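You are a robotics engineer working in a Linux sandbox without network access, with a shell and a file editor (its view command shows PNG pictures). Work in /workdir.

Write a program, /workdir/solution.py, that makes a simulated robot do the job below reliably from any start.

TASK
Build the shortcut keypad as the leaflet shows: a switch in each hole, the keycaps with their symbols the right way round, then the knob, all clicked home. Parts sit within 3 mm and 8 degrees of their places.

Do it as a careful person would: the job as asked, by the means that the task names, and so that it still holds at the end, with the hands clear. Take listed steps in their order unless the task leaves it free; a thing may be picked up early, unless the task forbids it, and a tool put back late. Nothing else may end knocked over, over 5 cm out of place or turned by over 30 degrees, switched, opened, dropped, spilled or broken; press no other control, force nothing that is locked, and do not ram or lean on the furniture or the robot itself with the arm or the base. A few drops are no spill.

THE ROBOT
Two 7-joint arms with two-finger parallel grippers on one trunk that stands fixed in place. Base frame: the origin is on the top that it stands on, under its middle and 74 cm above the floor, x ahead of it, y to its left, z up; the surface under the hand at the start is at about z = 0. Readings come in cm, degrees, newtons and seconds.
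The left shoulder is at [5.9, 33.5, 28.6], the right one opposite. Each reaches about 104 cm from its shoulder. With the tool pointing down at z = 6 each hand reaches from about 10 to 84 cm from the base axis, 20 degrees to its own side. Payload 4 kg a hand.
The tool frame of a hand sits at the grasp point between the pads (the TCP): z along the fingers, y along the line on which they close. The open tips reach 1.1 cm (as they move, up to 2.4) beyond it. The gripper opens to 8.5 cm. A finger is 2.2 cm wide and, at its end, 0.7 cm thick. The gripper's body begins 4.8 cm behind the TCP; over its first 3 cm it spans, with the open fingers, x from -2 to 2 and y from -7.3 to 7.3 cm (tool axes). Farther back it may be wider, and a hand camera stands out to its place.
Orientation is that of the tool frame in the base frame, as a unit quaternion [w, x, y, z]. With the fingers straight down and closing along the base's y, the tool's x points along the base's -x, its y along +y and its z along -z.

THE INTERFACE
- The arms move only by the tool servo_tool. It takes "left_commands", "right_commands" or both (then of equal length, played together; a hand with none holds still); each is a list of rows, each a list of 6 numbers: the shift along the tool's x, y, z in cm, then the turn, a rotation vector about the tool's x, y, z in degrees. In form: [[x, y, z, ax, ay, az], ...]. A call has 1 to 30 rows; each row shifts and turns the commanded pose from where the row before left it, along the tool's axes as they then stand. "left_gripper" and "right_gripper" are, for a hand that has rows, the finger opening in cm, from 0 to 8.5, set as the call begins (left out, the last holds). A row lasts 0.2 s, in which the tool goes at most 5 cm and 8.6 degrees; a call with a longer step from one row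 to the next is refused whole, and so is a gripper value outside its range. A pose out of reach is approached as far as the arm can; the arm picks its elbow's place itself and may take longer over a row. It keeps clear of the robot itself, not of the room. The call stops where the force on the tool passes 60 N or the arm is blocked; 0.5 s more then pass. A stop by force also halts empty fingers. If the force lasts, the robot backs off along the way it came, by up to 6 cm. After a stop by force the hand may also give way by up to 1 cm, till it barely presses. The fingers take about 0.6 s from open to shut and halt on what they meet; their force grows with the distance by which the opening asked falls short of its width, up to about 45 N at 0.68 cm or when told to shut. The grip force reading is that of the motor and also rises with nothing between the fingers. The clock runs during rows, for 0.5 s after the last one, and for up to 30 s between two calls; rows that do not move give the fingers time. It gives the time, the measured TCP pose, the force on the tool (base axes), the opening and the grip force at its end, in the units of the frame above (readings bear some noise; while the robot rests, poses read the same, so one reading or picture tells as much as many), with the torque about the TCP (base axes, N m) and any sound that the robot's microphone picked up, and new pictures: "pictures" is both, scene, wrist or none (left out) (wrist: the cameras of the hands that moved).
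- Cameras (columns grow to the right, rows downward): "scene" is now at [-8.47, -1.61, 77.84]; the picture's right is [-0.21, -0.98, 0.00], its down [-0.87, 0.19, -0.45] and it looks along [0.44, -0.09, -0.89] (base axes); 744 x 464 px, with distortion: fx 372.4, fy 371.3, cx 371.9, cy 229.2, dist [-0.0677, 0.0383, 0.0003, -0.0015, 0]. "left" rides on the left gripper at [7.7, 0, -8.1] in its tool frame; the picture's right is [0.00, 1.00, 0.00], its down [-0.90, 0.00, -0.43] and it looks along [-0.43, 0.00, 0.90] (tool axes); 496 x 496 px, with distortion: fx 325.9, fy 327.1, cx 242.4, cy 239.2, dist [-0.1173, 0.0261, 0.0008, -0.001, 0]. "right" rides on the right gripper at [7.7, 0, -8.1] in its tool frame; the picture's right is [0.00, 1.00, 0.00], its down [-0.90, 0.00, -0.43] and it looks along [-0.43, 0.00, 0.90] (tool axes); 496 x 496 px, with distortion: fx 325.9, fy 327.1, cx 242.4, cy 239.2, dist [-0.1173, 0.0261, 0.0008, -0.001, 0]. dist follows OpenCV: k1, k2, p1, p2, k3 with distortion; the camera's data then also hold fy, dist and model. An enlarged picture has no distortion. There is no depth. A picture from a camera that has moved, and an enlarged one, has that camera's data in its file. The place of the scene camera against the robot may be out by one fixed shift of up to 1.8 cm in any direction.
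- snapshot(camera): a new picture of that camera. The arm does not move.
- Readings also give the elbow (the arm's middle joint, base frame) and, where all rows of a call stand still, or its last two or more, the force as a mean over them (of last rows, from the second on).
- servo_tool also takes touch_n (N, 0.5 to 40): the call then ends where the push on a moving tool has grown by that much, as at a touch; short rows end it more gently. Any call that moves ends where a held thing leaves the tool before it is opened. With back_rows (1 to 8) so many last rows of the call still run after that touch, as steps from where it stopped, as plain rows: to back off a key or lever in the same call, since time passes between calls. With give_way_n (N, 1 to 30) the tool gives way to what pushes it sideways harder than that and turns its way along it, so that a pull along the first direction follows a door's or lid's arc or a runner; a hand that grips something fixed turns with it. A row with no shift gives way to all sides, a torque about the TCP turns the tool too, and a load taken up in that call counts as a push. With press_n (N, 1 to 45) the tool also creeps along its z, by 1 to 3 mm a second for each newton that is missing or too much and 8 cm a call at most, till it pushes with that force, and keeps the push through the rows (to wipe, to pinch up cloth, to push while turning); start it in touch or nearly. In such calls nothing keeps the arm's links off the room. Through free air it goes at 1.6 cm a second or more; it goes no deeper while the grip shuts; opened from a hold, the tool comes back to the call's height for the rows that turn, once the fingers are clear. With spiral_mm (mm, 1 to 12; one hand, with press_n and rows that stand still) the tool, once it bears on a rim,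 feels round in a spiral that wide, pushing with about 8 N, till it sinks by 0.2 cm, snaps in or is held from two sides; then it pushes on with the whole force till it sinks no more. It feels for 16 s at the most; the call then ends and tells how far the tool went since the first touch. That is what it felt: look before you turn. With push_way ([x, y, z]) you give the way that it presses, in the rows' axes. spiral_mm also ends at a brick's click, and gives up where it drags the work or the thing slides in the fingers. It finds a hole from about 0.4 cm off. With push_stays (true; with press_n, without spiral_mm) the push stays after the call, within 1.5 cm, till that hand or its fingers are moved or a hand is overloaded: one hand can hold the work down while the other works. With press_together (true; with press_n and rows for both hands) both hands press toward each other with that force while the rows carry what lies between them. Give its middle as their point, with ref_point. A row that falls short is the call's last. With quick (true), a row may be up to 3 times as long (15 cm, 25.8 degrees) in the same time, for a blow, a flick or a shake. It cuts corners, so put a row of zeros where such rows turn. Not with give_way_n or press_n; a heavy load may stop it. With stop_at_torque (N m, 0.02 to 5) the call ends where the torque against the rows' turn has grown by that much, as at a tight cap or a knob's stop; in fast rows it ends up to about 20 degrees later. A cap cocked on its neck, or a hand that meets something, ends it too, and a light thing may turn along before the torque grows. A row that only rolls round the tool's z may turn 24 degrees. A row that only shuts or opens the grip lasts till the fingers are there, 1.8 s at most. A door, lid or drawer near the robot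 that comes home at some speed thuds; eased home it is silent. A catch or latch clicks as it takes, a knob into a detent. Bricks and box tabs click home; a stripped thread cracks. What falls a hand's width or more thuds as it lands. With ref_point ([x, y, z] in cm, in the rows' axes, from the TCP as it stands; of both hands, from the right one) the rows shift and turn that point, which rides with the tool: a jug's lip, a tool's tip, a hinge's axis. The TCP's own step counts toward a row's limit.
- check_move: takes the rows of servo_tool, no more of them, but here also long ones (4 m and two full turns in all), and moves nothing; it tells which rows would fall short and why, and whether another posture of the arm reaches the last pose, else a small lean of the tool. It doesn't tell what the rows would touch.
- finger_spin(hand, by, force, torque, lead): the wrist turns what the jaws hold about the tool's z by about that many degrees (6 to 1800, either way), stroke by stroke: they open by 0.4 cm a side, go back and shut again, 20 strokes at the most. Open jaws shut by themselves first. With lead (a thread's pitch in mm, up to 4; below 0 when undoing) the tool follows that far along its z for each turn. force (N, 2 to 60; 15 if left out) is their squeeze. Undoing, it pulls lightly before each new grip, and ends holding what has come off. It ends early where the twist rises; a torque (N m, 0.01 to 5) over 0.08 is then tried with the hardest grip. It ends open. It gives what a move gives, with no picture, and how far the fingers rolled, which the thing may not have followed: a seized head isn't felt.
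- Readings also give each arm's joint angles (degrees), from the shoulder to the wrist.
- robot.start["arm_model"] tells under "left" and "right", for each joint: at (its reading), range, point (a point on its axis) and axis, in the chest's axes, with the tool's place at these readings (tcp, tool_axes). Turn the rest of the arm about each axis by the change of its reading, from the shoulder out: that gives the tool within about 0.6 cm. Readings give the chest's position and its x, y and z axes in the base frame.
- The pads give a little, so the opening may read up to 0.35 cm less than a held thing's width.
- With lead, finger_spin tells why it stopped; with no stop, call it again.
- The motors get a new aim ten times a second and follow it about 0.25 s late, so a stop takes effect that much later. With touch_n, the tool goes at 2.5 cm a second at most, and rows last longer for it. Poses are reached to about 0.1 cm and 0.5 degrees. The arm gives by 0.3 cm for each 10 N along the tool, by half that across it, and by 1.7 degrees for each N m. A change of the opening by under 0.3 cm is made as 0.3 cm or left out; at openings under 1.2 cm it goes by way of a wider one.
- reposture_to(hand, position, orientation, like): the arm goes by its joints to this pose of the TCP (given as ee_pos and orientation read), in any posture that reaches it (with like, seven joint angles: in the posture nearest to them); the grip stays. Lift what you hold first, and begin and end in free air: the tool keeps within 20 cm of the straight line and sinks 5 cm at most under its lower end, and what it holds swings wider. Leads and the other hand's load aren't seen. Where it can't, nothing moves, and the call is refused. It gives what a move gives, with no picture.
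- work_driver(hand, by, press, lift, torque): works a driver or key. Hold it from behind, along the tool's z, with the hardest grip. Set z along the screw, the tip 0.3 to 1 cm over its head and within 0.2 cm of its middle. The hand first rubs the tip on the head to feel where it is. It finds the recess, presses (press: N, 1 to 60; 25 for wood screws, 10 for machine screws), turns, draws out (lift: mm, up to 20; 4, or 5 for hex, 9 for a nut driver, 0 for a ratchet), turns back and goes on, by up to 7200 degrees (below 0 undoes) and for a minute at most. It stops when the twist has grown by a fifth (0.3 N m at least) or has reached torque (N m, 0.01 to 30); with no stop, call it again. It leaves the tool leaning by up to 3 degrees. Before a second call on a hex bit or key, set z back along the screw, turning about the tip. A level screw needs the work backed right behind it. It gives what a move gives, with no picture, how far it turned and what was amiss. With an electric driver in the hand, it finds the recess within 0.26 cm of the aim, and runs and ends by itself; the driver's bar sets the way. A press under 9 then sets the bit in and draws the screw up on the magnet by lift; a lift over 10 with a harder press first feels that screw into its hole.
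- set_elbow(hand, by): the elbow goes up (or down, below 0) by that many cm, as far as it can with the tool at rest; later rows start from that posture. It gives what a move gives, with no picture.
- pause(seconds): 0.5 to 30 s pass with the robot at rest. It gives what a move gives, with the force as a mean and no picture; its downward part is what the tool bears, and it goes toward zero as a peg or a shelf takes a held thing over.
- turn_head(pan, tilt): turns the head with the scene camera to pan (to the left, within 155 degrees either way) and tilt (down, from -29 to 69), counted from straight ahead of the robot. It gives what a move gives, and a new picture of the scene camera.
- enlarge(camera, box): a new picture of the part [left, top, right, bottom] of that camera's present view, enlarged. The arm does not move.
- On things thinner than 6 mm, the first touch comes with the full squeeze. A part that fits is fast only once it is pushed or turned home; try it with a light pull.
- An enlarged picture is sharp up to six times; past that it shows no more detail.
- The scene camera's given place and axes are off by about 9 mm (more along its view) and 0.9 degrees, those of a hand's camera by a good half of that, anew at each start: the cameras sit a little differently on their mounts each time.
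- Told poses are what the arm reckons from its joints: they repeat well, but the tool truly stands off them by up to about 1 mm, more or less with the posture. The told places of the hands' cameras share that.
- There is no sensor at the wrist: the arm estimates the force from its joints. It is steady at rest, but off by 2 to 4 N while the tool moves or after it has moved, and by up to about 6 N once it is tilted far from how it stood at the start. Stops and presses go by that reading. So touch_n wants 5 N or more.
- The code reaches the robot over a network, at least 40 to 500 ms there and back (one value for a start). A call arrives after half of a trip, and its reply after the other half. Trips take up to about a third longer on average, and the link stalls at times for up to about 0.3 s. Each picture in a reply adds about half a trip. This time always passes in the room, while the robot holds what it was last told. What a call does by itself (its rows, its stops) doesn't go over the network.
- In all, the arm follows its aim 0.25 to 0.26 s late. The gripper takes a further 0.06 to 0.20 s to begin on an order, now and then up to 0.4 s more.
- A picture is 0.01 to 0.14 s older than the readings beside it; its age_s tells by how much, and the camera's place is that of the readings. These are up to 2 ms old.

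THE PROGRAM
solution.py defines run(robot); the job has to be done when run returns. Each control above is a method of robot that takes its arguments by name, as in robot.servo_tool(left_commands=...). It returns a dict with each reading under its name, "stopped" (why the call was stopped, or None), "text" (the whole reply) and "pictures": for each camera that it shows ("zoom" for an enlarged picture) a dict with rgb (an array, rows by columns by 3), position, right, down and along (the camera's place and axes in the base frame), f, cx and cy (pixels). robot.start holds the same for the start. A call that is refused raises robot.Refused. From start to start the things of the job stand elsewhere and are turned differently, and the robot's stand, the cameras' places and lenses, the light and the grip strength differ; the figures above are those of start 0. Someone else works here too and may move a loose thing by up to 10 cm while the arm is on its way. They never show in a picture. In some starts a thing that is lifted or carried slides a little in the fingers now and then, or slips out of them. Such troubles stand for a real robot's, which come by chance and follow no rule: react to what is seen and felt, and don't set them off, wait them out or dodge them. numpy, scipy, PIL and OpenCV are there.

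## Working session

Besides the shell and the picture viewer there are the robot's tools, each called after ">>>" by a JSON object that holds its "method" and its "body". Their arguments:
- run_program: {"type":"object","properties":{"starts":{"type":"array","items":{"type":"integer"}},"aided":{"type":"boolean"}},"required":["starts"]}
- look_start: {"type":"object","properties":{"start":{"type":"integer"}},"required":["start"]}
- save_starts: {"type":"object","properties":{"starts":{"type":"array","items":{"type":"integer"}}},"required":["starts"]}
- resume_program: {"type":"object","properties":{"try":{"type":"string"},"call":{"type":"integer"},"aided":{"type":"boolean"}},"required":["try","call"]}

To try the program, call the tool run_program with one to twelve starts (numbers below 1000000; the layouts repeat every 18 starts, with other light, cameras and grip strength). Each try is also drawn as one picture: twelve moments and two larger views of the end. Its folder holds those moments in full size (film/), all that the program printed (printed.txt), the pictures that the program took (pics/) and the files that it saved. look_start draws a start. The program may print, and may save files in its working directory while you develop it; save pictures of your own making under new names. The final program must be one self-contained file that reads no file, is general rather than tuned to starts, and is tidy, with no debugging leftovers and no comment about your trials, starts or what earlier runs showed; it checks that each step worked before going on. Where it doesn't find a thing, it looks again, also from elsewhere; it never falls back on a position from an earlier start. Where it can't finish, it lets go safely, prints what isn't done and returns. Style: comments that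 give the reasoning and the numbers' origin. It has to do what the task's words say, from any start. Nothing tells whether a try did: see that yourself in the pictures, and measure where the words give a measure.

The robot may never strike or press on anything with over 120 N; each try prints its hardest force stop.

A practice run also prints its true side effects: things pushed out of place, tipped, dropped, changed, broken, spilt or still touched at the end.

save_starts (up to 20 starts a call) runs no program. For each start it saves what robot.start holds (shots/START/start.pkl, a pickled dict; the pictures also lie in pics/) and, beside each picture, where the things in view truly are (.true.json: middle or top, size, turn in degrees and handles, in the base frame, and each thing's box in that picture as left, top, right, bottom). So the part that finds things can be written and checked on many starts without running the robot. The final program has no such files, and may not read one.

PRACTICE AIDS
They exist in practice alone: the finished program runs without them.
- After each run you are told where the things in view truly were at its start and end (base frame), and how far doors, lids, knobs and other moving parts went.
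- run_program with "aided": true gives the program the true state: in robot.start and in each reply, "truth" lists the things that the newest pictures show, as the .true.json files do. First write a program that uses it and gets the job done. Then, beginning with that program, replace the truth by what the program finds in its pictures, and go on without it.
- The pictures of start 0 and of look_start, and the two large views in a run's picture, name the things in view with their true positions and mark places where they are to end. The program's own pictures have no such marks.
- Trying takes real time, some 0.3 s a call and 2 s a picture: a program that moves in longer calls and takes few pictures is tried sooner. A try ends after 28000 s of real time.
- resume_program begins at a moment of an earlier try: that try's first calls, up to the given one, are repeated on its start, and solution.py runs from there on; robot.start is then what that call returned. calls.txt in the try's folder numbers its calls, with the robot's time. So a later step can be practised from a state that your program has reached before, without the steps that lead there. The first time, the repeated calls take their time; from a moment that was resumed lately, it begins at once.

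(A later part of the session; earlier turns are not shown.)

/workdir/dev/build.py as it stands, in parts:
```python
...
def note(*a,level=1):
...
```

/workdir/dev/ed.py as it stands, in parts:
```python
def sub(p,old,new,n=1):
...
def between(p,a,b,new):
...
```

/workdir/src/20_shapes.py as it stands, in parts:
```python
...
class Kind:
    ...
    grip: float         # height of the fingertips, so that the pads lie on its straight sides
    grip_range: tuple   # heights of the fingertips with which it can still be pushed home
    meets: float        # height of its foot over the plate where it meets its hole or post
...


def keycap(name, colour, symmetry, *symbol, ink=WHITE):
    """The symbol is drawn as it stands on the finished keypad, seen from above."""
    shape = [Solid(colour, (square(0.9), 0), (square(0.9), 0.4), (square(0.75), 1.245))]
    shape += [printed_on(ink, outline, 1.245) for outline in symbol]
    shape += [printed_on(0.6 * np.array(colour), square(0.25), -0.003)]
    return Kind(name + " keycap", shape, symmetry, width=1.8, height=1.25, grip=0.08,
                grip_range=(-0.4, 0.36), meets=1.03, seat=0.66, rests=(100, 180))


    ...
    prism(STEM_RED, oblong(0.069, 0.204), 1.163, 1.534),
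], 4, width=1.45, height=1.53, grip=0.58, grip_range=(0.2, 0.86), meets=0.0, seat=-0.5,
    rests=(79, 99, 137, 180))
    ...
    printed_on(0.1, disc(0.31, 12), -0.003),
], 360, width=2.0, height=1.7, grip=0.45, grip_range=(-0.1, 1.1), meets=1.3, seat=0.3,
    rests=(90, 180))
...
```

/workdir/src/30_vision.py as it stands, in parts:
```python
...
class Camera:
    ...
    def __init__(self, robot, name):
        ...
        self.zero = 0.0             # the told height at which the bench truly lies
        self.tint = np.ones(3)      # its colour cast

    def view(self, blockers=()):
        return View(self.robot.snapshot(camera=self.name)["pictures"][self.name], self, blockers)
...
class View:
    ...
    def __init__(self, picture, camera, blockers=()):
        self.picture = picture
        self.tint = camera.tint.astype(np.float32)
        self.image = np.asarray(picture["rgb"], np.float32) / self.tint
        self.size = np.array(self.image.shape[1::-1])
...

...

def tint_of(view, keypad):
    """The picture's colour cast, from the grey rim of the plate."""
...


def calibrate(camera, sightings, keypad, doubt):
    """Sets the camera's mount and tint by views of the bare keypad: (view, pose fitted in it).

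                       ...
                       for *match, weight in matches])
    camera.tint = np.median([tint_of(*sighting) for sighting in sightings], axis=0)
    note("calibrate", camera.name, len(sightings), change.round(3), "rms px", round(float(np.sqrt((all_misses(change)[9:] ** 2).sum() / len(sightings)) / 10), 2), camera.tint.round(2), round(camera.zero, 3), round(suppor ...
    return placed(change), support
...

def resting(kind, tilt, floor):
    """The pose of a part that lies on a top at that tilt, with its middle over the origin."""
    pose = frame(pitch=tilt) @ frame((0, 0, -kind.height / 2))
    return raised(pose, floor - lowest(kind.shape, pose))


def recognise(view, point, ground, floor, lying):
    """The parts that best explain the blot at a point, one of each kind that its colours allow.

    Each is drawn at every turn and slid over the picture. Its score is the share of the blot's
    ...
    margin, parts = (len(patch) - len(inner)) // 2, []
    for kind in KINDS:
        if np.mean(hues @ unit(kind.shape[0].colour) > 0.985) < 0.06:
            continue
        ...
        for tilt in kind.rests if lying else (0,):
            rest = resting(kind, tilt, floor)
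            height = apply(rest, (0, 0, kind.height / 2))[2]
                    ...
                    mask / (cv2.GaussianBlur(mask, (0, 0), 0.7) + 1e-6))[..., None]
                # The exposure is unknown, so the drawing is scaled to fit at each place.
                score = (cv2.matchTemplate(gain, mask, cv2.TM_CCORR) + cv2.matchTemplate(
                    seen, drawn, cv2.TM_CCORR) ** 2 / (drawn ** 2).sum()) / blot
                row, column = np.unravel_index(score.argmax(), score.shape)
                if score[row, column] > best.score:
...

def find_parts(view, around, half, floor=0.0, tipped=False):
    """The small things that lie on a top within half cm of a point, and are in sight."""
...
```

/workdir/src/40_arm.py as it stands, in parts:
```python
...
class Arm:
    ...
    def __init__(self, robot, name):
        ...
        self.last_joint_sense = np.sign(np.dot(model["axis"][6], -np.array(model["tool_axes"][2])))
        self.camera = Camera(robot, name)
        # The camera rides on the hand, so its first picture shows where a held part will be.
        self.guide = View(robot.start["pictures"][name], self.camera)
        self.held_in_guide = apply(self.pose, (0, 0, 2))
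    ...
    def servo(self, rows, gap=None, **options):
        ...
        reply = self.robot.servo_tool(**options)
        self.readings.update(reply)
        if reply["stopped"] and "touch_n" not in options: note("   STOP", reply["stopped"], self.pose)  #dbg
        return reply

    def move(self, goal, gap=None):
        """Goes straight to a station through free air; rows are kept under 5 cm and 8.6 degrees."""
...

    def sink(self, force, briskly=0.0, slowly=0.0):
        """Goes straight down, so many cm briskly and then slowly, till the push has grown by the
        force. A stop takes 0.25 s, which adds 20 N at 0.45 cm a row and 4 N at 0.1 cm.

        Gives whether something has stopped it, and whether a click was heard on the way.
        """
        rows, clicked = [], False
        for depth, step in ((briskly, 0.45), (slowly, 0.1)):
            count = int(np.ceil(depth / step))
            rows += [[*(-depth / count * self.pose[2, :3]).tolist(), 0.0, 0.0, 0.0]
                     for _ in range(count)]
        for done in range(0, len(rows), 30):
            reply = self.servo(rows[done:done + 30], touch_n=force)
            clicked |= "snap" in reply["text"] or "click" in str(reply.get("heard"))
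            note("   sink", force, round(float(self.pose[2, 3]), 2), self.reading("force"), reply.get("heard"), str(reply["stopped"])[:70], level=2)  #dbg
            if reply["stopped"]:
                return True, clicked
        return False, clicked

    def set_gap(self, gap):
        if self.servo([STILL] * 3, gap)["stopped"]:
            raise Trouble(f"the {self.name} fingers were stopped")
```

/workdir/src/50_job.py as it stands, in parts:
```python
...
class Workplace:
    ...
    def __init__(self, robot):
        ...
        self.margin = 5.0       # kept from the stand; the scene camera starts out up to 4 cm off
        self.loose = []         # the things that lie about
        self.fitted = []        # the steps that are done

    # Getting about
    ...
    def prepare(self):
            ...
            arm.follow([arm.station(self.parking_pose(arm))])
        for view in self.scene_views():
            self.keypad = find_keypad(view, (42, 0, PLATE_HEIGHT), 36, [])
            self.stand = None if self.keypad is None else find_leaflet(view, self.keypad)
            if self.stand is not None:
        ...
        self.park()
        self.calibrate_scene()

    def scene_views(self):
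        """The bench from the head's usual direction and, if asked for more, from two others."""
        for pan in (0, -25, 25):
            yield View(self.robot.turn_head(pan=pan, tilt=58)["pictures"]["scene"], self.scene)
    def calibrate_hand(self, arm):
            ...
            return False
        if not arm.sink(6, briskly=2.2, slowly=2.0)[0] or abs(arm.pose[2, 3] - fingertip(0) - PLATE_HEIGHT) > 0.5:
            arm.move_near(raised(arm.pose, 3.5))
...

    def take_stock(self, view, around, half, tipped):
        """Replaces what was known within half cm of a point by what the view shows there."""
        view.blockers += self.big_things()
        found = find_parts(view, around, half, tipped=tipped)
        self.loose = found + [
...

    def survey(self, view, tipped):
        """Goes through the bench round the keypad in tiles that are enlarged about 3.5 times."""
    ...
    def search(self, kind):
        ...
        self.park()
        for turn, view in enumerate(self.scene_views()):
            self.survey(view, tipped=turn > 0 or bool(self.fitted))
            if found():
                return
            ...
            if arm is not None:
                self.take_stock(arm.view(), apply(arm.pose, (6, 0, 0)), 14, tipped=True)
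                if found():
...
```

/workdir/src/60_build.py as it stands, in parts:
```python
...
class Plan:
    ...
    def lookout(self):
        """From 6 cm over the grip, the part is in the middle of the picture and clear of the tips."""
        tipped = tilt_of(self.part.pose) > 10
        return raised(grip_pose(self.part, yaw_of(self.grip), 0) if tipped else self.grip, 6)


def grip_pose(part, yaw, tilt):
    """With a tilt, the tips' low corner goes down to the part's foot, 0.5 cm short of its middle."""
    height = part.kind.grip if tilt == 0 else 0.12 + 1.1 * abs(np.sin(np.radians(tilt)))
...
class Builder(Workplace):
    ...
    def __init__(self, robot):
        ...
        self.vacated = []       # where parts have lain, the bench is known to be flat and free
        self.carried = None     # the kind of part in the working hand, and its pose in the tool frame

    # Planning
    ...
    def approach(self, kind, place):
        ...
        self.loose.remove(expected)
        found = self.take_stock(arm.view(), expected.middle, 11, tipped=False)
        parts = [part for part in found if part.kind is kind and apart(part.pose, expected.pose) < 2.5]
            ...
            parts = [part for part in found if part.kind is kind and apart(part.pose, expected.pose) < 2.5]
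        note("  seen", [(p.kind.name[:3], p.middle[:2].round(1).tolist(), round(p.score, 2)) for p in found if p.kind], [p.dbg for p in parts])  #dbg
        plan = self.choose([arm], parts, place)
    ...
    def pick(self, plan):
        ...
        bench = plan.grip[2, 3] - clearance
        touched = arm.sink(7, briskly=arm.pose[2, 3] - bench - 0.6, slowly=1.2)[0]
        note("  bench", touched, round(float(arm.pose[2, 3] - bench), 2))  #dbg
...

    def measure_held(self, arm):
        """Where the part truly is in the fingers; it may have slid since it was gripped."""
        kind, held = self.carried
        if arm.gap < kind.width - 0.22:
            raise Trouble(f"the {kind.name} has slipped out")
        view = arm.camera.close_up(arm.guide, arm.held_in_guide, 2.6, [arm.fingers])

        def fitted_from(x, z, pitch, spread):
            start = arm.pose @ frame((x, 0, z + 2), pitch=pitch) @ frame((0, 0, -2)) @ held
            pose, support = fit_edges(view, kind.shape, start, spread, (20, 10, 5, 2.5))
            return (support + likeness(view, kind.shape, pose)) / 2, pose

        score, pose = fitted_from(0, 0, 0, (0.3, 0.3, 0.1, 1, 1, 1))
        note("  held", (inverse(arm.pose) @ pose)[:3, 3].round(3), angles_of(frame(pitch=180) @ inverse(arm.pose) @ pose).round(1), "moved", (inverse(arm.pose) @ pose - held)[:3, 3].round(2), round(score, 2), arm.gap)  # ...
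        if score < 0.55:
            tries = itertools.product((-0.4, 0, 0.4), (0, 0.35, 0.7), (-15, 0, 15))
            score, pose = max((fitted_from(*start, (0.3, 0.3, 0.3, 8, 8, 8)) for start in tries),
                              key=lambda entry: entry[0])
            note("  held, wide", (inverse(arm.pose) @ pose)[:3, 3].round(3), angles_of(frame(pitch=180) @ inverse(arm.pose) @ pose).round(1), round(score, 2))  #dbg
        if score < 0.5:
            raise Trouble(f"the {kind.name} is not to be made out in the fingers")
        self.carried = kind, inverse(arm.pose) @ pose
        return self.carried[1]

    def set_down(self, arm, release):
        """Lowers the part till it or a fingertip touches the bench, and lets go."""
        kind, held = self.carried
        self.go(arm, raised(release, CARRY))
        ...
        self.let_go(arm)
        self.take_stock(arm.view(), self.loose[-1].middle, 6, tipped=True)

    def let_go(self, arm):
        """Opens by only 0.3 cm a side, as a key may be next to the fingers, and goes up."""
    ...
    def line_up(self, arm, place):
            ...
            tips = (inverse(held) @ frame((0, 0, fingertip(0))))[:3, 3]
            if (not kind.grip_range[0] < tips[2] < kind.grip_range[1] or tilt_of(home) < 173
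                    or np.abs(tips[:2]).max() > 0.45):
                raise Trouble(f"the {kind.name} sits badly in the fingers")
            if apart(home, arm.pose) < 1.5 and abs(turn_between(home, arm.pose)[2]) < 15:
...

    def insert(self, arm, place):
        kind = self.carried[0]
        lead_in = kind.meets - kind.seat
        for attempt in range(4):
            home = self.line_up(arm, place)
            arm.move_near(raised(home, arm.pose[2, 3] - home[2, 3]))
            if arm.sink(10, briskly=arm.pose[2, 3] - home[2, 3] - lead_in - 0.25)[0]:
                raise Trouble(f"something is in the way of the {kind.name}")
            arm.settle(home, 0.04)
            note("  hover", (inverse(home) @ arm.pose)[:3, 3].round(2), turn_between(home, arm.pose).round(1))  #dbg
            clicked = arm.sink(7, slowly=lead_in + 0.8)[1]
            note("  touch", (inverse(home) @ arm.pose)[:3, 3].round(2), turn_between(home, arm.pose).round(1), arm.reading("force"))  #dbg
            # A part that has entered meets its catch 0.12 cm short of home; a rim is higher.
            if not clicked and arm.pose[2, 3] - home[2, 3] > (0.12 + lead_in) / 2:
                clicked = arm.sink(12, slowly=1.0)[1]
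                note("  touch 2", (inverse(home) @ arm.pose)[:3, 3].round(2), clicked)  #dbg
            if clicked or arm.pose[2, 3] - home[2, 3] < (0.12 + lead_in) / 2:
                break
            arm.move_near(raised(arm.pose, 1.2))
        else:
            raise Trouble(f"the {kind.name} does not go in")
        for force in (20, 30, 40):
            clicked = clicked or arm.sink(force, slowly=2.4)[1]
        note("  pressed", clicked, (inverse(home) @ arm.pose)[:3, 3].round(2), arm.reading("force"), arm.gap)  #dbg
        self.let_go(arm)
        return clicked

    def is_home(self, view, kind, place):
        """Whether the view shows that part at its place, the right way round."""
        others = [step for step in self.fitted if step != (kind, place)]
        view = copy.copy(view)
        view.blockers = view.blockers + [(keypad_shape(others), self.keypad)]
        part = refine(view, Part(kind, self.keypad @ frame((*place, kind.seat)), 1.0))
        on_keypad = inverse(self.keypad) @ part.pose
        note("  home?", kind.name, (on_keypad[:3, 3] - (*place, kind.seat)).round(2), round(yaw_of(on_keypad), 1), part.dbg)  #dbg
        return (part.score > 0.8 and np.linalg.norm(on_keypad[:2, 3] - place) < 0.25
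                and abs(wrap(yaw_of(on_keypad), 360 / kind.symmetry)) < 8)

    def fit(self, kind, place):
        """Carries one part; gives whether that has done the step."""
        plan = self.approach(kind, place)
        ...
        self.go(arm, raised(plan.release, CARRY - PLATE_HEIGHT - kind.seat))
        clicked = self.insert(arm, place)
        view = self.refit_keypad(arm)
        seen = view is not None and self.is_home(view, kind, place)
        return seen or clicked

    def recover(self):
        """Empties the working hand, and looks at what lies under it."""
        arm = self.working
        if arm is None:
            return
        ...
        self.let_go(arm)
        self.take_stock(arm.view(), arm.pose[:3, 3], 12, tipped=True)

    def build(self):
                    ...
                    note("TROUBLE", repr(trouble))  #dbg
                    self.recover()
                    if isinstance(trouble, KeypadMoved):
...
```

```bash
cd /workdir && cat > tmp/edit1.py <<'EOF'
exec(open('dev/ed.py').read())
S='src/20_shapes.py'
sub(S,"(square(0.75), 1.245))]","(square(0.748), 1.265))]")
sub(S,"printed_on(ink, outline, 1.245)","printed_on(ink, outline, 1.265)")
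sub(S,"height=1.25, grip=0.08,\n                grip_range=(-0.4, 0.36), meets=1.03","height=1.265, grip=0.08,\n                grip_range=(-0.55, 0.5), meets=1.03")
sub(S,"1.163","1.14",0)
sub(S,"grip_range=(0.2, 0.86)","grip_range=(0.45, 0.95)")
sub(S,"grip_range=(-0.1, 1.1)","grip_range=(-0.2, 1.3)")
sub(S,"# heights of the fingertips with which it can still be pushed home","# heights of the fingertips with which it can still be put in")
V='src/30_vision.py'
sub(V,"""        self.tint = np.ones(3)      # its colour cast
""","""        self.tint = np.ones(3)      # its colour cast
        self.white = 255.0          # the level at which it shows a white top
""")
sub(V,"""        self.tint = camera.tint.astype(np.float32)
""","""        self.tint, self.white = camera.tint.astype(np.float32), camera.white
""")
between(V,"def tint_of(","def calibrate(",'''def white_of(view, keypad):
    """The colour in which the picture would show white, from the grey rim of the plate."""
    rim = [[(x, y, 0) for x in np.arange(-5.5, 5.6, 0.5) for y in (-3.9, 3.3, 3.9)]]
    grey = np.median(view.at_pixels(view.project(apply(keypad, rim)))[0], axis=0)
    return grey * view.tint / PLATE_GREY


''')
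sub(V,"""    camera.tint = np.median([tint_of(*sighting) for sighting in sightings], axis=0)
""","""    whites = np.array([white_of(*sighting) for sighting in sightings])
    camera.tint = np.median(whites / whites.mean(axis=1, keepdims=True), axis=0)
    camera.white = whites.mean(axis=1).max()
""")
sub(V,"round(camera.zero, 3), round(support, 2))","round(camera.zero, 3), round(support, 2), whites.mean(axis=1).round())")
sub(V,'''def recognise(view, point, ground, floor, lying):
    """The parts that best explain the blot at a point, one of each kind that its colours allow.
''','''def recognise(view, point, ground, floor, kinds, lying):
    """The parts that best explain the blot at a point, one of each kind that its colours allow.
''')
sub(V,"    for kind in KINDS:\n        if np.mean(hues","    for kind in kinds:\n        if np.mean(hues")
sub(V,'''                # The exposure is unknown, so the drawing is scaled to fit at each place.
                score = (cv2.matchTemplate(gain, mask, cv2.TM_CCORR) + cv2.matchTemplate(
                    seen, drawn, cv2.TM_CCORR) ** 2 / (drawn ** 2).sum()) / blot
''','''                # The light differs from place to place, but not so much that white passes as black.
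                overlap, power = cv2.matchTemplate(seen, drawn, cv2.TM_CCORR), (drawn ** 2).sum()
                light = np.clip(overlap / power, 0.35 * view.white, 1.8 * view.white)
                score = (cv2.matchTemplate(gain, mask, cv2.TM_CCORR)
                         + light * (2 * overlap - light * power)) / blot
''')
between(V,"def find_parts(",None,'''def find_parts(view, around, half, tipped=None, clutter=()):
    """The small things that lie on the bench within half cm of a point, and are in sight.

    Parts are taken to stand upright, but for those of the kind that may have tipped over. On
    its back or side a part is easily confused, so known clutter is never read as one.
    """
    step, level = 0.1, 0.8
    grid = plane_grid(frame((*around[:2], level)), half + 3, half + 3, step)
    top, visible = view.at_grid(grid)
    # A median over 5 cm wipes out the parts, but keeps the mat's edges.
    bare = cv2.medianBlur(np.clip(top, 0, 255).astype(np.uint8), 51).astype(np.float32)
    odd = np.linalg.norm(top - bare, axis=2) / (bare.mean(axis=2) + 20)
    heat = cv2.GaussianBlur(np.minimum(odd, 0.7) * visible, (0, 0), 0.55 / step)

    def ground(points):
        rays = points - view.eye
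        flat = view.eye[:2] + rays[..., :2] * (level - view.eye[2]) / rays[..., 2:]
        return cv2.remap(bare, ((flat - grid[0, 0, :2]) / step).astype(np.float32), None,
                         cv2.INTER_LINEAR, borderMode=cv2.BORDER_REPLICATE)

    def best_of(point, kinds, lying):
        options = sorted(recognise(view, point, ground, kinds, lying), key=lambda part: -part.score)
        return [refine(view, part) for part in options[:2] if part.score > 0.28]

    parts = []
    for peak in local_peaks(heat, 19, 0.17):
        point = grid[peak]
        if np.abs(point - around)[:2].max() > half or not in_sight(view, point):
            continue
        options = best_of(point, KINDS, False)
        if (tipped and all(part.score < SURE or part.kind is tipped for part in options)
                and all(np.linalg.norm(point - thing.middle) > 1.2 for thing in clutter)):
            options += best_of(point, [tipped], True)
        part = max(options, key=lambda part: part.score, default=None)
        if options: note("   blot", point[:2].round(1), round(float(heat[peak]), 2), [(o.kind.name[:6], round(tilt_of(o.pose)), round(o.score, 2), o.dbg) for o in sorted(options, key=lambda o: -o.score)[:2]], level=3)  #dbg
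        if part is None or part.score < LIKELY:
            part = Part(None, frame((*point[:2], 0)), 0.0)
        parts.append(part)
    return parts


''')
sub(V,"def recognise(view, point, ground, floor, kinds, lying):","def recognise(view, point, ground, kinds, lying):")
sub(V,"rest = resting(kind, tilt, floor)","rest = resting(kind, tilt)")
sub(V,"def resting(kind, tilt, floor):","def resting(kind, tilt):")
sub(V,"lies on a top at that tilt","lies on the bench at that tilt")
sub(V,"raised(pose, floor - lowest(kind.shape, pose))","raised(pose, -lowest(kind.shape, pose))")

A='src/40_arm.py'
sub(A,"""        self.camera = Camera(robot, name)
""","""        self.camera = Camera(robot, name)
        self.clicked = False    # whether a click has been heard since this was last reset
""")
sub(A,"""        self.readings.update(reply)
        if reply["stopped"] and""","""        self.readings.update(reply)
        self.clicked |= any(sound in str(reply.get("heard")) for sound in ("snap", "click"))
        if reply.get("heard") or "snap" in reply["text"]: note("   heard", reply.get("heard"), reply["text"][reply["text"].find("head pan"):][:300].replace("\\n", " "))  #dbg
        if reply["stopped"] and""")
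between(A,"    def sink(","    def set_gap(",'''    def sink(self, force, briskly=0.0, slowly=0.0):
        """Goes straight down, so many cm briskly and then slowly, till the push has grown by the
        force; gives whether it has. A stop takes 0.25 s, which adds 20 N at 0.45 cm a row and
        4 N at 0.1 cm."""
        rows = []
        for depth, step in ((briskly, 0.45), (slowly, 0.1)):
            count = int(np.ceil(depth / step))
            rows += [[*(-depth / count * self.pose[2, :3]).tolist(), 0.0, 0.0, 0.0]
                     for _ in range(count)]
        for done in range(0, len(rows), 30):
            stopped = self.servo(rows[done:done + 30], touch_n=force)["stopped"]
            note("   sink", force, round(float(self.pose[2, 3]), 2), self.reading("force"), str(stopped)[:70], level=2)  #dbg
            if stopped:
                return True
        return False

    def feel_round(self):
        """Slides the held part over a rim in a spiral, till it drops in."""
        reply = self.servo([STILL] * 3, press_n=8, spiral_mm=4, push_way=(-self.pose[2, :3]).tolist())
        note("   spiral", reply["stopped"], [k for k in reply if not k.startswith(("left", "right"))], reply["text"][reply["text"].find("head pan"):][:400].replace("\\n", " "))  #dbg

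''')
J='src/50_job.py'
sub(J,"slowly=2.0)[0] or","slowly=2.0) or")
sub(J,"""        self.loose = []         # the things that lie about
""","""        self.loose = []         # the things that lie about
        self.clutter = []       # those that were no parts when nothing had been touched yet
""")
sub(J,"""        self.calibrate_scene()

""","""        self.calibrate_scene()
        self.survey(next(self.scene_views()))
        self.clutter = [thing for thing in self.loose if thing.kind is None]

""")
sub(J,"def take_stock(self, view, around, half, tipped):","def take_stock(self, view, around, half, tipped=None):")
sub(J,"find_parts(view, around, half, tipped=tipped)","find_parts(view, around, half, tipped, self.clutter)")
sub(J,"def survey(self, view, tipped):","def survey(self, view, tipped=None):")
sub(J,"""        for turn, view in enumerate(self.scene_views()):
            self.survey(view, tipped=turn > 0 or bool(self.fitted))
""","""        for view in self.scene_views():
            self.survey(view, kind)
""")
sub(J,"14, tipped=True)","14, kind)")

B='src/60_build.py'
between(B,"        tipped = tilt_of(self.part.pose) > 10","def grip_pose(",'''        tipped = tilt_of(self.part.pose) > 10
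        grip = grip_pose(self.part, yaw_of(self.grip), 0) if tipped else self.grip
        return grip @ frame((0, 0, -6))


''')
sub(B,'"""From 6 cm over the grip,','"""From 6 cm behind the grip,')
between(B,"        found = self.take_stock(arm.view(), expected.middle, 11, tipped=False)",'        note("  seen"','''        for tipped in (None, kind) if tilt_of(expected.pose) < 10 else (kind,):
            found = self.take_stock(arm.view(), expected.middle, 11, tipped)
            parts = [part for part in found if part.kind is kind and apart(part.pose, expected.pose) < 2.5]
            if parts and parts[0].score > SURE:
                break
''')
sub(B,"slowly=1.2)[0]","slowly=1.2)")
between(B,"    def measure_held(","    def set_down(",'''    def measure_held(self, arm):
        """Where the part truly is in the fingers; it may have slid since it was gripped."""
        kind, held = self.carried
        if arm.gap < kind.width - 0.22:
            raise Trouble(f"the {kind.name} has slipped out")
        view = arm.close_up([arm.fingers])

        def fitted_from(pitch):
            # The pads keep the part in their middle, but it can swing and slide between them.
            swung = frame((0, 0, 2), pitch=pitch) @ frame((0, -held[1, 3], -2)) @ held
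            pose = slide_onto_edges(view, kind.shape, arm.pose @ swung, 0.6)
            # What is left of the camera's error, up to 0.16 cm, is common to part and fingers.
            aside = (inverse(arm.pose) @ pose)[1, 3]
            view.blockers = [(finger_shape(arm.gap), arm.pose @ frame((0, aside, 0)))]
            return fit_edges(view, kind.shape, pose, (0.3, 0.3, 0.3, 5, 10, 5), (8, 5, 2.5))

        pose, support = fitted_from(0)
        note("  held", (inverse(arm.pose) @ pose)[:3, 3].round(3), angles_of(frame(pitch=180) @ inverse(arm.pose) @ pose).round(1), "moved", (inverse(arm.pose) @ pose - held)[:3, 3].round(2), round(support, 2), arm.gap)  #dbg
        if support < 0.7:
            pose, support = max(map(fitted_from, range(-30, 31, 10)), key=lambda fit: fit[1])
            note("  held, wide", (inverse(arm.pose) @ pose)[:3, 3].round(3), angles_of(frame(pitch=180) @ inverse(arm.pose) @ pose).round(1), round(support, 2))  #dbg
        if support < 0.6:
            raise Trouble(f"the {kind.name} is not to be made out in the fingers")
        self.carried = kind, inverse(arm.pose) @ pose
        return self.carried[1]

''')
sub(B,"self.take_stock(arm.view(), self.loose[-1].middle, 6, tipped=True)","self.take_stock(arm.view(), self.loose[-1].middle, 6, kind)")
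sub(B,'''    def let_go(self, arm):''','''    def let_go(self, arm, rise=6.0):''')
sub(B,'''        self.carried = None
        arm.move_near(raised(arm.pose, 6))''','''        self.carried = None
        arm.move_near(raised(arm.pose, rise))''')
sub(B,'''            if (not kind.grip_range[0] < tips[2] < kind.grip_range[1] or tilt_of(home) < 173
                    or np.abs(tips[:2]).max() > 0.45):''','''            if (not kind.grip_range[0] < tips[2] < kind.grip_range[1] or tilt_of(home) < 173
                    or np.abs(tips[:2]).max() > 0.6
                    or abs(wrap(yaw_of(inverse(self.keypad) @ home), 180)) > 10):''')
between(B,"    def insert(","    def is_home(",'''    def insert(self, arm, place):
        """Lowers the part into its hole or onto its post as far as the catch, and lets go."""
        kind = self.carried[0]
        lead_in = kind.meets - kind.seat
        arm.clicked = False
        for _ in range(3):
            home = self.line_up(arm, place)

            def proud():
                return arm.pose[2, 3] - home[2, 3]

            arm.move_near(raised(home, proud()))
            if arm.sink(10, briskly=proud() - lead_in - 0.25):
                raise Trouble(f"something is in the way of the {kind.name}")
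            arm.settle(home, 0.04)
            note("  hover", (arm.pose - home)[:3, 3].round(2), turn_between(home, arm.pose).round(1))  #dbg
            arm.sink(7, slowly=lead_in + 0.8)
            note("  touch", (arm.pose - home)[:3, 3].round(2), turn_between(home, arm.pose).round(1), arm.reading("force"))  #dbg
            # A part that has entered rests on its catch, 0.12 cm short of home; one that bears
            # on a rim is at least 0.3 cm short.
            if proud() > 0.2 and not arm.clicked:
                arm.feel_round()
                note("  felt", (arm.pose - home)[:3, 3].round(2), arm.clicked, arm.gap)  #dbg
            if proud() < 0.26 or arm.clicked:
                return self.let_go(arm, 3.2)
            arm.move_near(raised(arm.pose, 1.2))
        raise Trouble(f"the {kind.name} does not go in")

    def press(self, arm, kind, place):
        """Pushes the part past its catch with the shut fingertips; the grip alone would slip."""
        top = self.keypad @ frame((*place, kind.seat + kind.height + fingertip(0)))
        top = tool_pose(top[:3, 3], yaw_of(arm.pose))
        arm.move_near(raised(top, arm.pose[2, 3] - top[2, 3]), gap=0.0)
        arm.set_gap(0.0)
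        if arm.sink(10, briskly=arm.pose[2, 3] - top[2, 3] - 0.6):
            raise Trouble(f"the {kind.name} stands too high")
        for force in (22, 32, 40):      # push fits of this size take 13 to 30 N
            if not arm.clicked:
                arm.sink(force, slowly=2.4)
                note("  pressed", force, arm.clicked, (arm.pose - top)[:3, 3].round(2), arm.reading("force"), arm.gap)  #dbg
        proud = arm.pose[2, 3] - top[2, 3]
        arm.move_near(raised(arm.pose, 3))
        return arm.clicked or proud < 0.1

''')
between(B,"        clicked = self.insert(arm, place)","    def recover(",'''        self.insert(arm, place)
        view = self.refit_keypad(arm)
        seen = view is not None and self.is_home(view, kind, place)
        if not seen: note("NOT SEEN HOME")  #dbg
        if not arm.clicked and not self.press(arm, kind, place):
            note("NOT CLICKED")  #dbg
        return True

''')
sub(B,"    def recover(self):","    def recover(self, kind):")
sub(B,"            kind, held = self.carried\n            spots","            held = self.carried[1]\n            spots")
sub(B,"self.take_stock(arm.view(), arm.pose[:3, 3], 12, tipped=True)","self.take_stock(arm.view(), arm.pose[:3, 3], 12, kind)")
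sub(B,"self.recover()","self.recover(kind)")
EOF
python tmp/edit1.py && python dev/build.py && grep -n "heard" runs/014_start0/log.txt | head -3; grep -h "snap" runs/014_start0/log.txt | head -3
```

```text
  143~    sink 20 4.04 [-0.5, -0.1, 0.8] snap stopped in row 12 (left hand): the force on the tool changed by as muc
  173~    sink 20 4.01 [-0.5, 0.8, 1.8] snap stopped in row 11 (left hand): the force on the tool changed by as muc
  201~    sink 20 4.04 [0.1, 1.2, 1.4] snap stopped in row 10 (left hand): the force on the tool changed by as muc
```

>>> {"method": "run_program", "body": {"starts": [1,4,5,6]}}

```text
start 1: the program ran to its end; ended at 615 s after 511 calls; force stops 0; side effects: none; picture: runs/016_start1/film.png
truly, at the start (base frame, cm): shortcut keypad middle [43.5, -5.2, 1.5], turned -3.0 degrees; key mechanism middle [43.6, 5.7, 0.8], turned 117.0 degrees; key mechanism middle [44.2, -23.0, 0.8], turned -117.0 degrees; key mechanism middle [38.3, -12.7, 0.8], turned -179.0 degrees; key mechanism middle [53.3, -12.6, 0.8], turned -47.0 degrees; key mechanism middle [17.1, -10.0, 0.8], turned 138.0 degrees; key mechanism middle [26.7, 0.4, 0.8], turned 43.0 degrees; key mechanism middle [15.5, 9.8, 0.8], turned -69.0 degrees; key mechanism middle [14.4, -15.2, 0.8], turned 44.0 degrees; key mechanism middle [38.3, 4.7, 0.8], turned 43.0 degrees; red keycap middle [67.0, -15.2, 0.6], turned -22.0 degrees; green keycap middle [76.7, -6.7, 0.6], turned 82.0 degrees; yellow keycap middle [67.7, 1.9, 0.6], turned -67.0 degrees; black keycap middle [53.8, -7.8, 0.6], turned 65.0 degrees; blue keycap middle [54.6, -2.9, 0.6], turned 77.0 degrees; white keycap middle [72.9, 12.8, 0.6], turned -94.0 degrees
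truly, at the end (base frame, cm): shortcut keypad middle [43.5, -5.2, 1.5], turned -3.0 degrees; key mechanism middle [41.2, -3.4, 1.9], turned 87.0 degrees; key mechanism middle [43.6, -3.5, 1.9], turned -93.0 degrees; key mechanism middle [46.0, -3.6, 1.9], turned -3.0 degrees; key mechanism middle [43.4, -6.9, 1.9], turned 177.0 degrees; key mechanism middle [38.6, -6.6, 1.9], turned 87.0 degrees; key mechanism middle [48.4, -3.7, 1.9], turned -93.0 degrees; key mechanism middle [45.8, -7.0, 1.9], turned 87.0 degrees; key mechanism middle [41.0, -6.8, 1.9], turned 87.0 degrees; red keycap middle [38.8, -3.2, 2.9], turned -3.0 degrees; green keycap middle [76.7, -6.7, 0.6], turned 82.0 degrees; yellow keycap middle [67.7, 1.9, 0.6], turned -67.0 degrees; black keycap middle [53.8, -7.8, 0.6], turned 65.0 degrees; blue keycap middle [54.6, -2.9, 0.6], turned 77.0 degrees; white keycap middle [72.9, 12.8, 0.6], turned -94.0 degrees; orange keycap middle [64.4, -2.3, 0.6], turned 56.0 degrees
the green keycap could not be fitted 10

start 4: the program ran to its end; ended at 1109 s after 972 calls; force stops 0; side effects: none; picture: runs/016_start4/film.png
truly, at the start (base frame, cm): shortcut keypad middle [29.3, -8.8, 1.5], turned 25.0 degrees; key mechanism middle [13.9, -5.2, 0.8], turned 157.0 degrees; key mechanism middle [16.1, -9.5, 0.8], turned -69.0 degrees; key mechanism middle [39.2, 1.8, 0.8], turned -44.0 degrees; key mechanism middle [27.7, 3.2, 0.8], turned -152.0 degrees; key mechanism middle [15.1, -17.5, 0.8], turned 38.0 degrees; key mechanism middle [8.9, -4.1, 0.8], turned 117.0 degrees; key mechanism middle [6.3, -20.7, 0.8], turned 93.0 degrees; key mechanism middle [28.3, 8.1, 0.8], turned 33.0 degrees; key mechanism middle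 [34.6, -21.5, 0.8], turned -129.0 degrees; red keycap middle [61.5, -12.1, 0.6], turned 27.0 degrees; green keycap middle [54.3, -28.9, 0.6], turned 153.0 degrees; yellow keycap middle [40.9, -9.8, 0.6], turned 145.0 degrees; black keycap middle [46.5, -24.5, 0.6], turned -73.0 degrees; blue keycap middle [44.1, -3.6, 0.6], turned 13.0 degrees; white keycap middle [55.5, -2.2, 0.6], turned 134.0 degrees
truly, at the end (base frame, cm): shortcut keypad middle [29.4, -8.7, 1.5], turned 25.0 degrees; key mechanism middle [27.9, -11.3, 1.9], turned -155.0 degrees; key mechanism middle [26.5, -8.2, 1.9], turned -65.0 degrees; key mechanism middle [33.0, -5.2, 1.9], turned -65.0 degrees; key mechanism middle [24.3, -9.2, 1.9], turned -155.0 degrees; key mechanism middle [30.8, -6.2, 1.9], turned 25.0 degrees; key mechanism middle [28.6, -7.2, 1.9], turned 115.0 degrees; key mechanism middle [23.0, -14.7, 0.7], turned 21.0 degrees; key mechanism middle [30.1, -10.3, 1.9], turned 25.0 degrees; key mechanism middle [25.7, -12.3, 1.9], turned -155.0 degrees; red keycap middle [61.5, -12.1, 0.6], turned 27.0 degrees; green keycap middle [54.3, -28.9, 0.6], turned 153.0 degrees; black keycap middle [46.5, -24.5, 0.6], turned -73.0 degrees; blue keycap middle [44.1, -3.6, 0.6], turned 13.0 degrees; white keycap middle [55.5, -2.2, 0.6], turned 134.0 degrees; orange keycap middle [53.1, -11.9, 0.6], turned 66.0 degrees
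the switch could not be fitted 8

start 5: the program ran to its end; ended at 930 s after 670 calls; force stops 0; side effects: none; picture: runs/016_start5/film.png
truly, at the start (base frame, cm): shortcut keypad middle [41.5, -1.3, 1.5], turned 15.0 degrees; key mechanism middle [27.5, -16.3, 0.8], turned -114.0 degrees; key mechanism middle [21.1, -1.7, 0.8], turned 11.0 degrees; key mechanism middle [39.3, 15.3, 0.8], turned -151.0 degrees; key mechanism middle [26.6, -1.3, 0.8], turned 130.0 degrees; key mechanism middle [43.0, -11.4, 0.8], turned 39.0 degrees; key mechanism middle [23.5, 9.5, 0.8], turned -100.0 degrees; key mechanism middle [39.6, 10.0, 0.8], turned -5.0 degrees; key mechanism middle [24.0, -12.0, 0.8], turned -24.0 degrees; key mechanism middle [48.4, -15.0, 0.8], turned 69.0 degrees; red keycap middle [68.1, -7.6, 0.6], turned -77.0 degrees; green keycap middle [72.3, -3.1, 0.6], turned 30.0 degrees; yellow keycap middle [62.2, 5.4, 0.6], turned 179.0 degrees; black keycap middle [44.5, -18.0, 0.6], turned 111.0 degrees; blue keycap middle [56.7, -13.5, 0.6], turned 18.0 degrees; white keycap middle [78.2, -5.8, 0.6], turned 76.0 degrees
truly, at the end (base frame, cm): shortcut keypad middle [45.8, 3.1, 1.5], turned 17.0 degrees; key mechanism middle [46.2, 1.5, 1.9], turned -163.0 degrees; key mechanism middle [48.5, 2.2, 1.9], turned -73.0 degrees; key mechanism middle [47.6, 5.5, 1.9], turned 107.0 degrees; key mechanism middle [45.3, 4.8, 1.9], turned 17.0 degrees; key mechanism middle [49.9, 6.2, 1.9], turned -73.0 degrees; key mechanism middle [43.9, 0.8, 1.9], turned 17.0 degrees; key mechanism middle [41.6, 0.1, 1.9], turned 107.0 degrees; red keycap middle [40.7, 3.4, 2.9], turned -73.0 degrees; green keycap middle [43.0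, 4.1, 2.9], turned 17.0 degrees; yellow keycap middle [45.3, 4.8, 2.9], turned -163.0 degrees; black keycap middle [47.6, 5.5, 2.9], turned 107.0 degrees; blue keycap middle [49.9, 6.2, 2.9], turned 17.0 degrees; white keycap middle [41.6, 0.1, 2.9], turned 17.0 degrees; orange keycap middle [43.9, 0.8, 2.9], turned -163.0 degrees; purple keycap middle [46.2, 1.5, 2.9], turned 17.0 degrees

start 6: the program ran to its end; ended at 944 s after 673 calls; force stops 0; side effects: none; picture: runs/016_start6/film.png
truly, at the start (base frame, cm): shortcut keypad middle [48.0, -5.5, 1.5], turned 0.0 degrees; key mechanism middle [27.2, -3.8, 0.8], turned 139.0 degrees; key mechanism middle [35.3, -10.6, 0.8], turned 94.0 degrees; key mechanism middle [32.8, -23.5, 0.8], turned 177.0 degrees; key mechanism middle [37.7, 6.1, 0.8], turned -53.0 degrees; key mechanism middle [37.0, -7.4, 0.8], turned -89.0 degrees; key mechanism middle [32.1, -6.7, 0.8], turned -36.0 degrees; key mechanism middle [41.6, 2.3, 0.8], turned 81.0 degrees; key mechanism middle [29.6, -17.6, 0.8], turned -126.0 degrees; key mechanism middle [18.1, 1.6, 0.8], turned -20.0 degrees; red keycap middle [75.0, -6.0, 0.6], turned 58.0 degrees; green keycap middle [79.8, -4.4, 0.6], turned -101.0 degrees; yellow keycap middle [74.4, -0.2, 0.6], turned -122.0 degrees; black keycap middle [60.4, -16.0, 0.6], turned 147.0 degrees; blue keycap middle [51.1, 12.4, 0.6], turned -50.0 degrees; white keycap middle [65.5, 7.4, 0.6], turned 170.0 degrees
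truly, at the end (base frame, cm): shortcut keypad middle [48.0, -5.0, 1.5], turned -1.0 degrees; key mechanism middle [43.2, -6.6, 1.9], turned 179.0 degrees; key mechanism middle [48.0, -6.7, 1.9], turned 89.0 degrees; key mechanism middle [45.6, -6.6, 1.9], turned -91.0 degrees; key mechanism middle [50.5, -3.3, 1.9], turned -1.0 degrees; key mechanism middle [50.4, -6.7, 1.9], turned -91.0 degrees; key mechanism middle [52.9, -3.3, 1.9], turned -1.0 degrees; red keycap middle [43.3, -3.2, 2.9], turned 90.0 degrees; green keycap middle [45.7, -3.2, 2.9], turned -1.0 degrees; yellow keycap middle [48.1, -3.3, 2.9], turned 180.0 degrees; black keycap middle [50.5, -3.3, 2.9], turned 179.0 degrees; blue keycap middle [52.9, -3.3, 2.9], turned -1.0 degrees; white keycap middle [43.2, -6.6, 2.9], turned 179.0 degrees; orange keycap middle [45.6, -6.6, 2.9], turned 179.0 degrees; purple keycap middle [48.0, -6.7, 2.9], turned 179.0 degrees; teal keycap middle [50.4, -6.7, 2.9], turned -1.0 degrees
```

```bash
cd /workdir; cat > dev/brief.py <<'EOF'
import sys,re
for run in sys.argv[1:]:
    L=open(run+'/log.txt').read().splitlines(); print('##',run,L[-1][:60])
    step=''
    for l in L:
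        if '=== step' in l: step=' '.join(l.split()[3:5])
        if re.search('TROUBLE|CRASH|NOT |STOP|spiral|felt|wide|missed|heard (?!snap)|keypad found|Error',l): print(step,'|',re.sub(' +',' ',l)[:int(230)])
EOF
python dev/brief.py runs/016_start*
```

```text
## runs/016_start1   766  END cpu 107.301662713
9 red |  512 STOP stopped in row 3 (right hand): it sank and bears again, or is held from two sides; the commanded pose is now the measured one (38.89 -3.28 4.73 | 177.1 -179.7 -0.6)
9 red |  512 spiral stopped in row 3 (right hand): it sank and bears again, or is held from two sides; the commanded pose is now the measured one ['stopped', 'text', 't', 'the right tool went since the first touch', 'chest position', 'che
9 red |  512 felt [-0.01 -0. 0.03] True 1.81
10 green |  523 TROUBLE Trouble('the green keycap does not lie as expected')
10 green |  557 TROUBLE Trouble('the green keycap does not lie as expected')
10 green |  591 TROUBLE Trouble('the green keycap does not lie as expected')
10 green |  624 TROUBLE Trouble('the green keycap does not lie as expected')
10 green |  658 TROUBLE Trouble('the green keycap does not lie as expected')
10 green |  693 TROUBLE Trouble('the green keycap does not lie as expected')
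10 green |  728 TROUBLE Trouble('the green keycap does not lie as expected')
10 green |  761 TROUBLE Trouble('the green keycap does not lie as expected')
## runs/016_start4  1335  END cpu 224.047203804
8 switch |  444 STOP stopped in row 6 (left hand): the held thing left the tool; the commanded pose is now the measured one (26.57 -11.78 7.21 | -159.9 -179.8 -0.2)
8 switch |  444 TROUBLE Trouble('the left arm was stopped: stopped in row 6 (left hand): the held thing left the tool; the commanded pose is now the measured one')
8 switch |  617 move missed by [ 4.53 -2.24 -0.1 -6.31 -0.24 -0.1 ] [-0.3, 0.6, 0.0]
8 switch |  617 move missed by [ 4.58 -2.27 -0.05 -6.47 -0.15 -0.18] [-0.8, 1.0, -0.1]
8 switch |  618 move missed by [ 4.58 -2.26 -0.04 -6.47 -0.07 -0.09] [-0.8, 1.0, 0.0]
8 switch |  618 move missed by [ 4.58 -2.26 -0.05 -6.47 -0.07 -0.09] [-1.0, 0.8, 0.0]
8 switch |  619 move missed by [ 4.58 -2.26 -0.05 -6.47 -0.15 -0.18] [-0.7, 1.1, 0.1]
8 switch |  620 move missed by [ 4.58 -2.26 -0.05 -6.47 -0.07 -0.09] [-0.9, 1.1, 0.0]
8 switch |  620 TROUBLE Trouble('the right arm does not reach its goal')
8 switch |  629 TROUBLE Trouble('the switch does not lie as expected')
8 switch |  802 move missed by [ 4.87 -2.5 -0.11 -7.2 -0.25 0.06] [-1.8, 0.1, 0.5]
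8 switch |  803 move missed by [ 4.84 -2.43 -0.12 -7.36 -0.09 0.07] [-1.0, 0.7, 0.6]
8 switch |  803 move missed by [ 4.85 -2.44 -0.12 -7.36 -0.09 0.07] [-0.7, 0.5, 0.6]
8 switch |  804 move missed by [ 4.85 -2.44 -0.12 -7.36 -0.09 0.07] [-0.9, 0.6, 0.8]
8 switch |  805 move missed by [ 4.85 -2.44 -0.12 -7.36 -0.09 0.07] [-0.8, 0.8, 0.8]
8 switch |  805 move missed by [ 4.85 -2.44 -0.12 -7.36 -0.09 0.07] [-1.1, 0.4, 0.8]
8 switch |  805 TROUBLE Trouble('the right arm does not reach its goal')
8 switch |  982 move missed by [ 4.62 -2.35 0.14 -6.79 -0.15 -0.17] [-0.2, 0.5, 1.4]
8 switch |  982 move missed by [ 4.66 -2.36 0.16 -6.88 -0.14 -0.34] [-0.2, 0.3, 1.6]
8 switch |  983 move missed by [ 4.67 -2.36 0.16 -6.88 -0.14 -0.34] [-0.3, 0.7, 1.6]
8 switch |  983 move missed by [ 4.67 -2.36 0.16 -6.88 -0.14 -0.34] [-0.2, 0.2, 1.5]
8 switch |  984 move missed by [ 4.67 -2.36 0.16 -6.88 -0.14 -0.34] [-0.4, 0.3, 1.4]
8 switch |  985 move missed by [ 4.67 -2.36 0.16 -6.88 -0.14 -0.34] [-0.2, 0.2, 1.4]
8 switch |  985 TROUBLE Trouble('the right arm does not reach its goal')
8 switch |  1156 move missed by [ 4.53 -2.32 0.07 -6.79 -0.24 -0.1 ] [0.0, 0.6, 0.6]
8 switch |  1156 move missed by [ 4.66 -2.3 0.11 -6.88 0.34 -0.14] [-1.1, 0.6, 0.2]
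8 switch |  1157 move missed by [ 4.67 -2.3 0.11 -6.88 0.34 -0.14] [-1.1, 0.3, 0.2]
8 switch |  1158 move missed by [ 4.67 -2.3 0.1 -6.88 0.34 -0.14] [-1.3, 0.6, 0.1]
8 switch |  1158 move missed by [ 4.67 -2.3 0.11 -6.88 0.34 -0.14] [-1.0, 0.5, 0.3]
8 switch |  1159 move missed by [ 4.67 -2.3 0.11 -6.88 0.34 -0.14] [-1.2, 0.7, 0.3]
8 switch |  1159 TROUBLE Trouble('the right arm does not reach its goal')
8 switch |  1167 TROUBLE Trouble('the switch does not lie as expected')
8 switch |  1327 move missed by [ 4.88 -2.5 -0.08 -7.04 -0.01 0.16] [-0.2, 0.2, 0.7]
8 switch |  1327 move missed by [ 4.89 -2.45 -0.08 -6.88 -0.03 0.32] [-0.7, -0.5, 1.0]
8 switch |  1328 move missed by [ 4.89 -2.45 -0.08 -7.04 -0.03 0.32] [-1.0, -0.5, 1.1]
8 switch |  1328 move missed by [ 4.89 -2.45 -0.08 -7.04 -0.03 0.32] [-0.7, -0.6, 0.8]
8 switch |  1329 move missed by [ 4.89 -2.45 -0.08 -7.04 -0.03 0.32] [-0.9, -0.6, 0.9]
8 switch |  1329 move missed by [ 4.89 -2.45 -0.08 -7.04 -0.03 0.32] [-0.8, -0.5, 0.9]
8 switch |  1329 TROUBLE Trouble('the right arm does not reach its goal')
## runs/016_start5  1110  END cpu 45.039261373
## runs/016_start6  1175  END cpu 48.802248973
15 orange |  993 spiral None ['stopped', 'text', 't', 'the left tool went since the first touch', 'chest position', 'chest axes', 'head pan, tilt', 'pictures'] head pan, tilt: [-0.1, 58.0]
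15 orange |  993 felt [ 0.25 0.53 -0. ] False 1.8
15 orange |  997 move missed by [-0.18 -0.11 -0.46 -0. 0. 0.11] [0.5, 0.2, -1.2]
15 orange |  1000 keypad found (47.89 -4.89 1.59 | -0.9 0.0 0.0) 1.0
```

```bash
cd /workdir && grep -A14 "=== step 10" runs/016_start1/log.txt | cut -c1-330; echo; grep -A45 "=== step 15" runs/016_start6/log.txt | grep -v "~" | cut -c1-260
```

```text
  515  === step 10 green keycap
  516  plan right green keycap (76.73 -6.71 0.00 | 81.3 0.0 -0.0) grip (76.67 -7.11 2.70 | -98.7 -156.0 0.0) to (43.34 5.66 2.71 | 177.4 -156.0 0.0) aside 219
  516~   travel right (76.30 -9.52 8.19 | -98.7 -156.0 0.0) 1 [43.4, 34.7, 2.5, 105.8, -2.6, 38.9, -42.3]
  523    seen [('yel', [67.8, 1.8], 0.9)] []
  523  TROUBLE Trouble('the green keycap does not lie as expected')
  528~   travel right (45.00 -43.00 38.00 | 180.0 180.0 0.0) 1 [1.3, 68.2, -35.6, 31.4, 10.8, 75.1, 65.9]
  548  survey [('ora', [65, -2], 0.93, 0), ('yel', [68, 2], 0.93, 0), ('gre', [77, -7], 0.85, 0), ('tea', [60, 3], 0.92, 0), ('pur', [60, -7], 0.93, 0), ('whi', [73, 13], 0.87, 0), ('kno', [52, 7], 0.94, 0), ('bla', [54, -8], 0.93, 0), ('blu', [55, -3], 0.91, 0)]
  550  plan right green keycap (76.73 -6.71 0.00 | 81.3 -0.0 -0.0) grip (76.67 -7.11 2.70 | -98.7 -156.0 0.0) to (43.34 5.66 2.71 | 177.4 -156.0 0.0) aside 219
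  550~   travel right (76.30 -9.52 8.19 | -98.7 -156.0 0.0) 1 [-24.1, 12.6, -12.4, 79.1, 2.7, 88.5, 12.0]
  557    seen [('yel', [67.8, 1.8], 0.89)] []
  557  TROUBLE Trouble('the green keycap does not lie as expected')
  562~   travel right (45.00 -43.00 38.00 | 180.0 180.0 0.0) 1 [1.2, 68.2, -36.4, 31.6, 11.8, 74.8, 65.6]
  582  survey [('ora', [65, -2], 0.92, 0), ('yel', [68, 2], 0.93, 0), ('gre', [77, -7], 0.85, 0), ('tea', [60, 3], 0.9, 0), ('pur', [60, -7], 0.92, 0), ('whi', [73, 13], 0.88, 0), ('kno', [52, 7], 0.94, 0), ('bla', [54, -8], 0.93, 0), ('blu', [55, -3], 0.91, 0)]
  583  plan right green keycap (76.73 -6.71 0.00 | 81.3 0.0 -0.0) grip (76.67 -7.11 2.70 | -98.7 -156.0 0.0) to (43.34 5.66 2.71 | 177.4 -156.0 0.0) aside 219
  583~   travel right (76.30 -9.52 8.19 | -98.7 -156.0 0.0) 1 [-26.0, 13.1, -15.0, 78.4, 3.3, 89.2, 11.4]

  916  === step 15 orange keycap
  917  plan left orange keycap (63.96 -1.24 0.01 | 27.4 0.0 -0.0) grip (63.96 -1.24 2.42 | -152.6 180.0 0.0) to (45.51 -7.13 4.70 | 179.7 180.0 0.0) home 37
  919    seen [('ora', [64.0, -1.3], 0.93)] [(0.83, 0.99, [0.97])]
  919  plan left orange keycap (63.98 -1.27 0.01 | 27.3 0.0 -0.0) grip (63.98 -1.27 2.42 | -152.7 180.0 0.0) to (45.51 -7.13 4.70 | 179.7 180.0 0.0) home 38
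  924    bench True 0.03
  927    gripped 0.12 (63.97 -1.26 2.45 | -152.7 179.8 -0.2) 1.8 19.4 [1.2, -0.9, -1.3]
  933    held [ 0.084 -0.069  2.321] [179.5   0.1  -0.2] moved [ 0.07 -0.09 -0.09] 0.93 1.8
  934    keypad fit (47.92 -5.43 1.61 | -0.3 0.0 0.0) 1.0 0.72
  940    hover [ 0.03 -0.01  0.71] [0.1 0.3 0. ]
  945    touch [ 0.07 -0.04  0.25] [0.2 0.3 0. ] [0.8, -0.8, 0.2]
  993     spiral None ['stopped', 'text', 't', 'the left tool went since the first touch', 'chest position', 'chest axes', 'head pan, tilt', 'pictures'] head pan, tilt: [-0.1, 58.0]
  993    felt [ 0.25  0.53 -0.  ] False 1.8
  997     move missed by [-0.18 -0.11 -0.46 -0.    0.    0.11] [0.5, 0.2, -1.2]
  999    keypad fit (47.89 -5.31 1.60 | -0.9 0.0 -0.0) 0.28 0.47
 1000  find_keypad [0.72, 0.3, 0.01, -0.02] (47.89 -4.89 1.60 | -0.9 0.0 -0.0)
 1000    keypad found (47.89 -4.89 1.59 | -0.9 0.0 0.0) 1.0
 1000    home? orange keycap [-0.04 -0.02  0.01] 0.4 (1.0, 0.97, [0.96])
 1011    pressed 22 False [ 0.03 -0.02  0.14] [0.0, 1.0, 0.4] 0.0
 1021     heard snap head pan, tilt: [-0.1, 58.0] heard: snap stopped in row 21 (left hand): the force on the tool changed by as much as was asked; the commanded pose now lies on the row's line, as far along as the tool got
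 1021    pressed 32 True [ 0.06 -0.09  0.03] [0.1, 1.2, 0.3] 0.0
 1023  === step 16 purple keycap
 1023  plan left purple keycap (52.24 -19.63 0.00 | 13.6 0.0 0.0) grip (52.24 -19.63 2.42 | -166.4 180.0 0.0) to (47.87 -6.59 4.67 | 179.1 180.0 -0.0) home 95
 1025    seen [('pur', [52.2, -19.5], 0.91)] [(0.78, 0.97, [0.98])]
 1026  plan left purple keycap (52.21 -19.46 0.00 | 13.0 0.0 -0.0) grip (52.21 -19.46 2.42 | -167.0 180.0 0.0) to (47.87 -6.59 4.67 | 179.1 180.0 -0.0) home 91
 1030    bench True 0.05
 1033    gripped 0.11 (52.23 -19.44 2.46 | -167.0 -180.0 0.0) 1.8 19.2 [0.3, -0.9, -1.5]
 1039    held [-0.062 -0.067  2.506] [179.9  -1.4  -0.1] moved [-0.03 -0.08  0.1 ] 0.81 1.8
 1040    keypad fit (47.93 -4.85 1.59 | -0.9 0.0 0.0) 1.0 0.75
```

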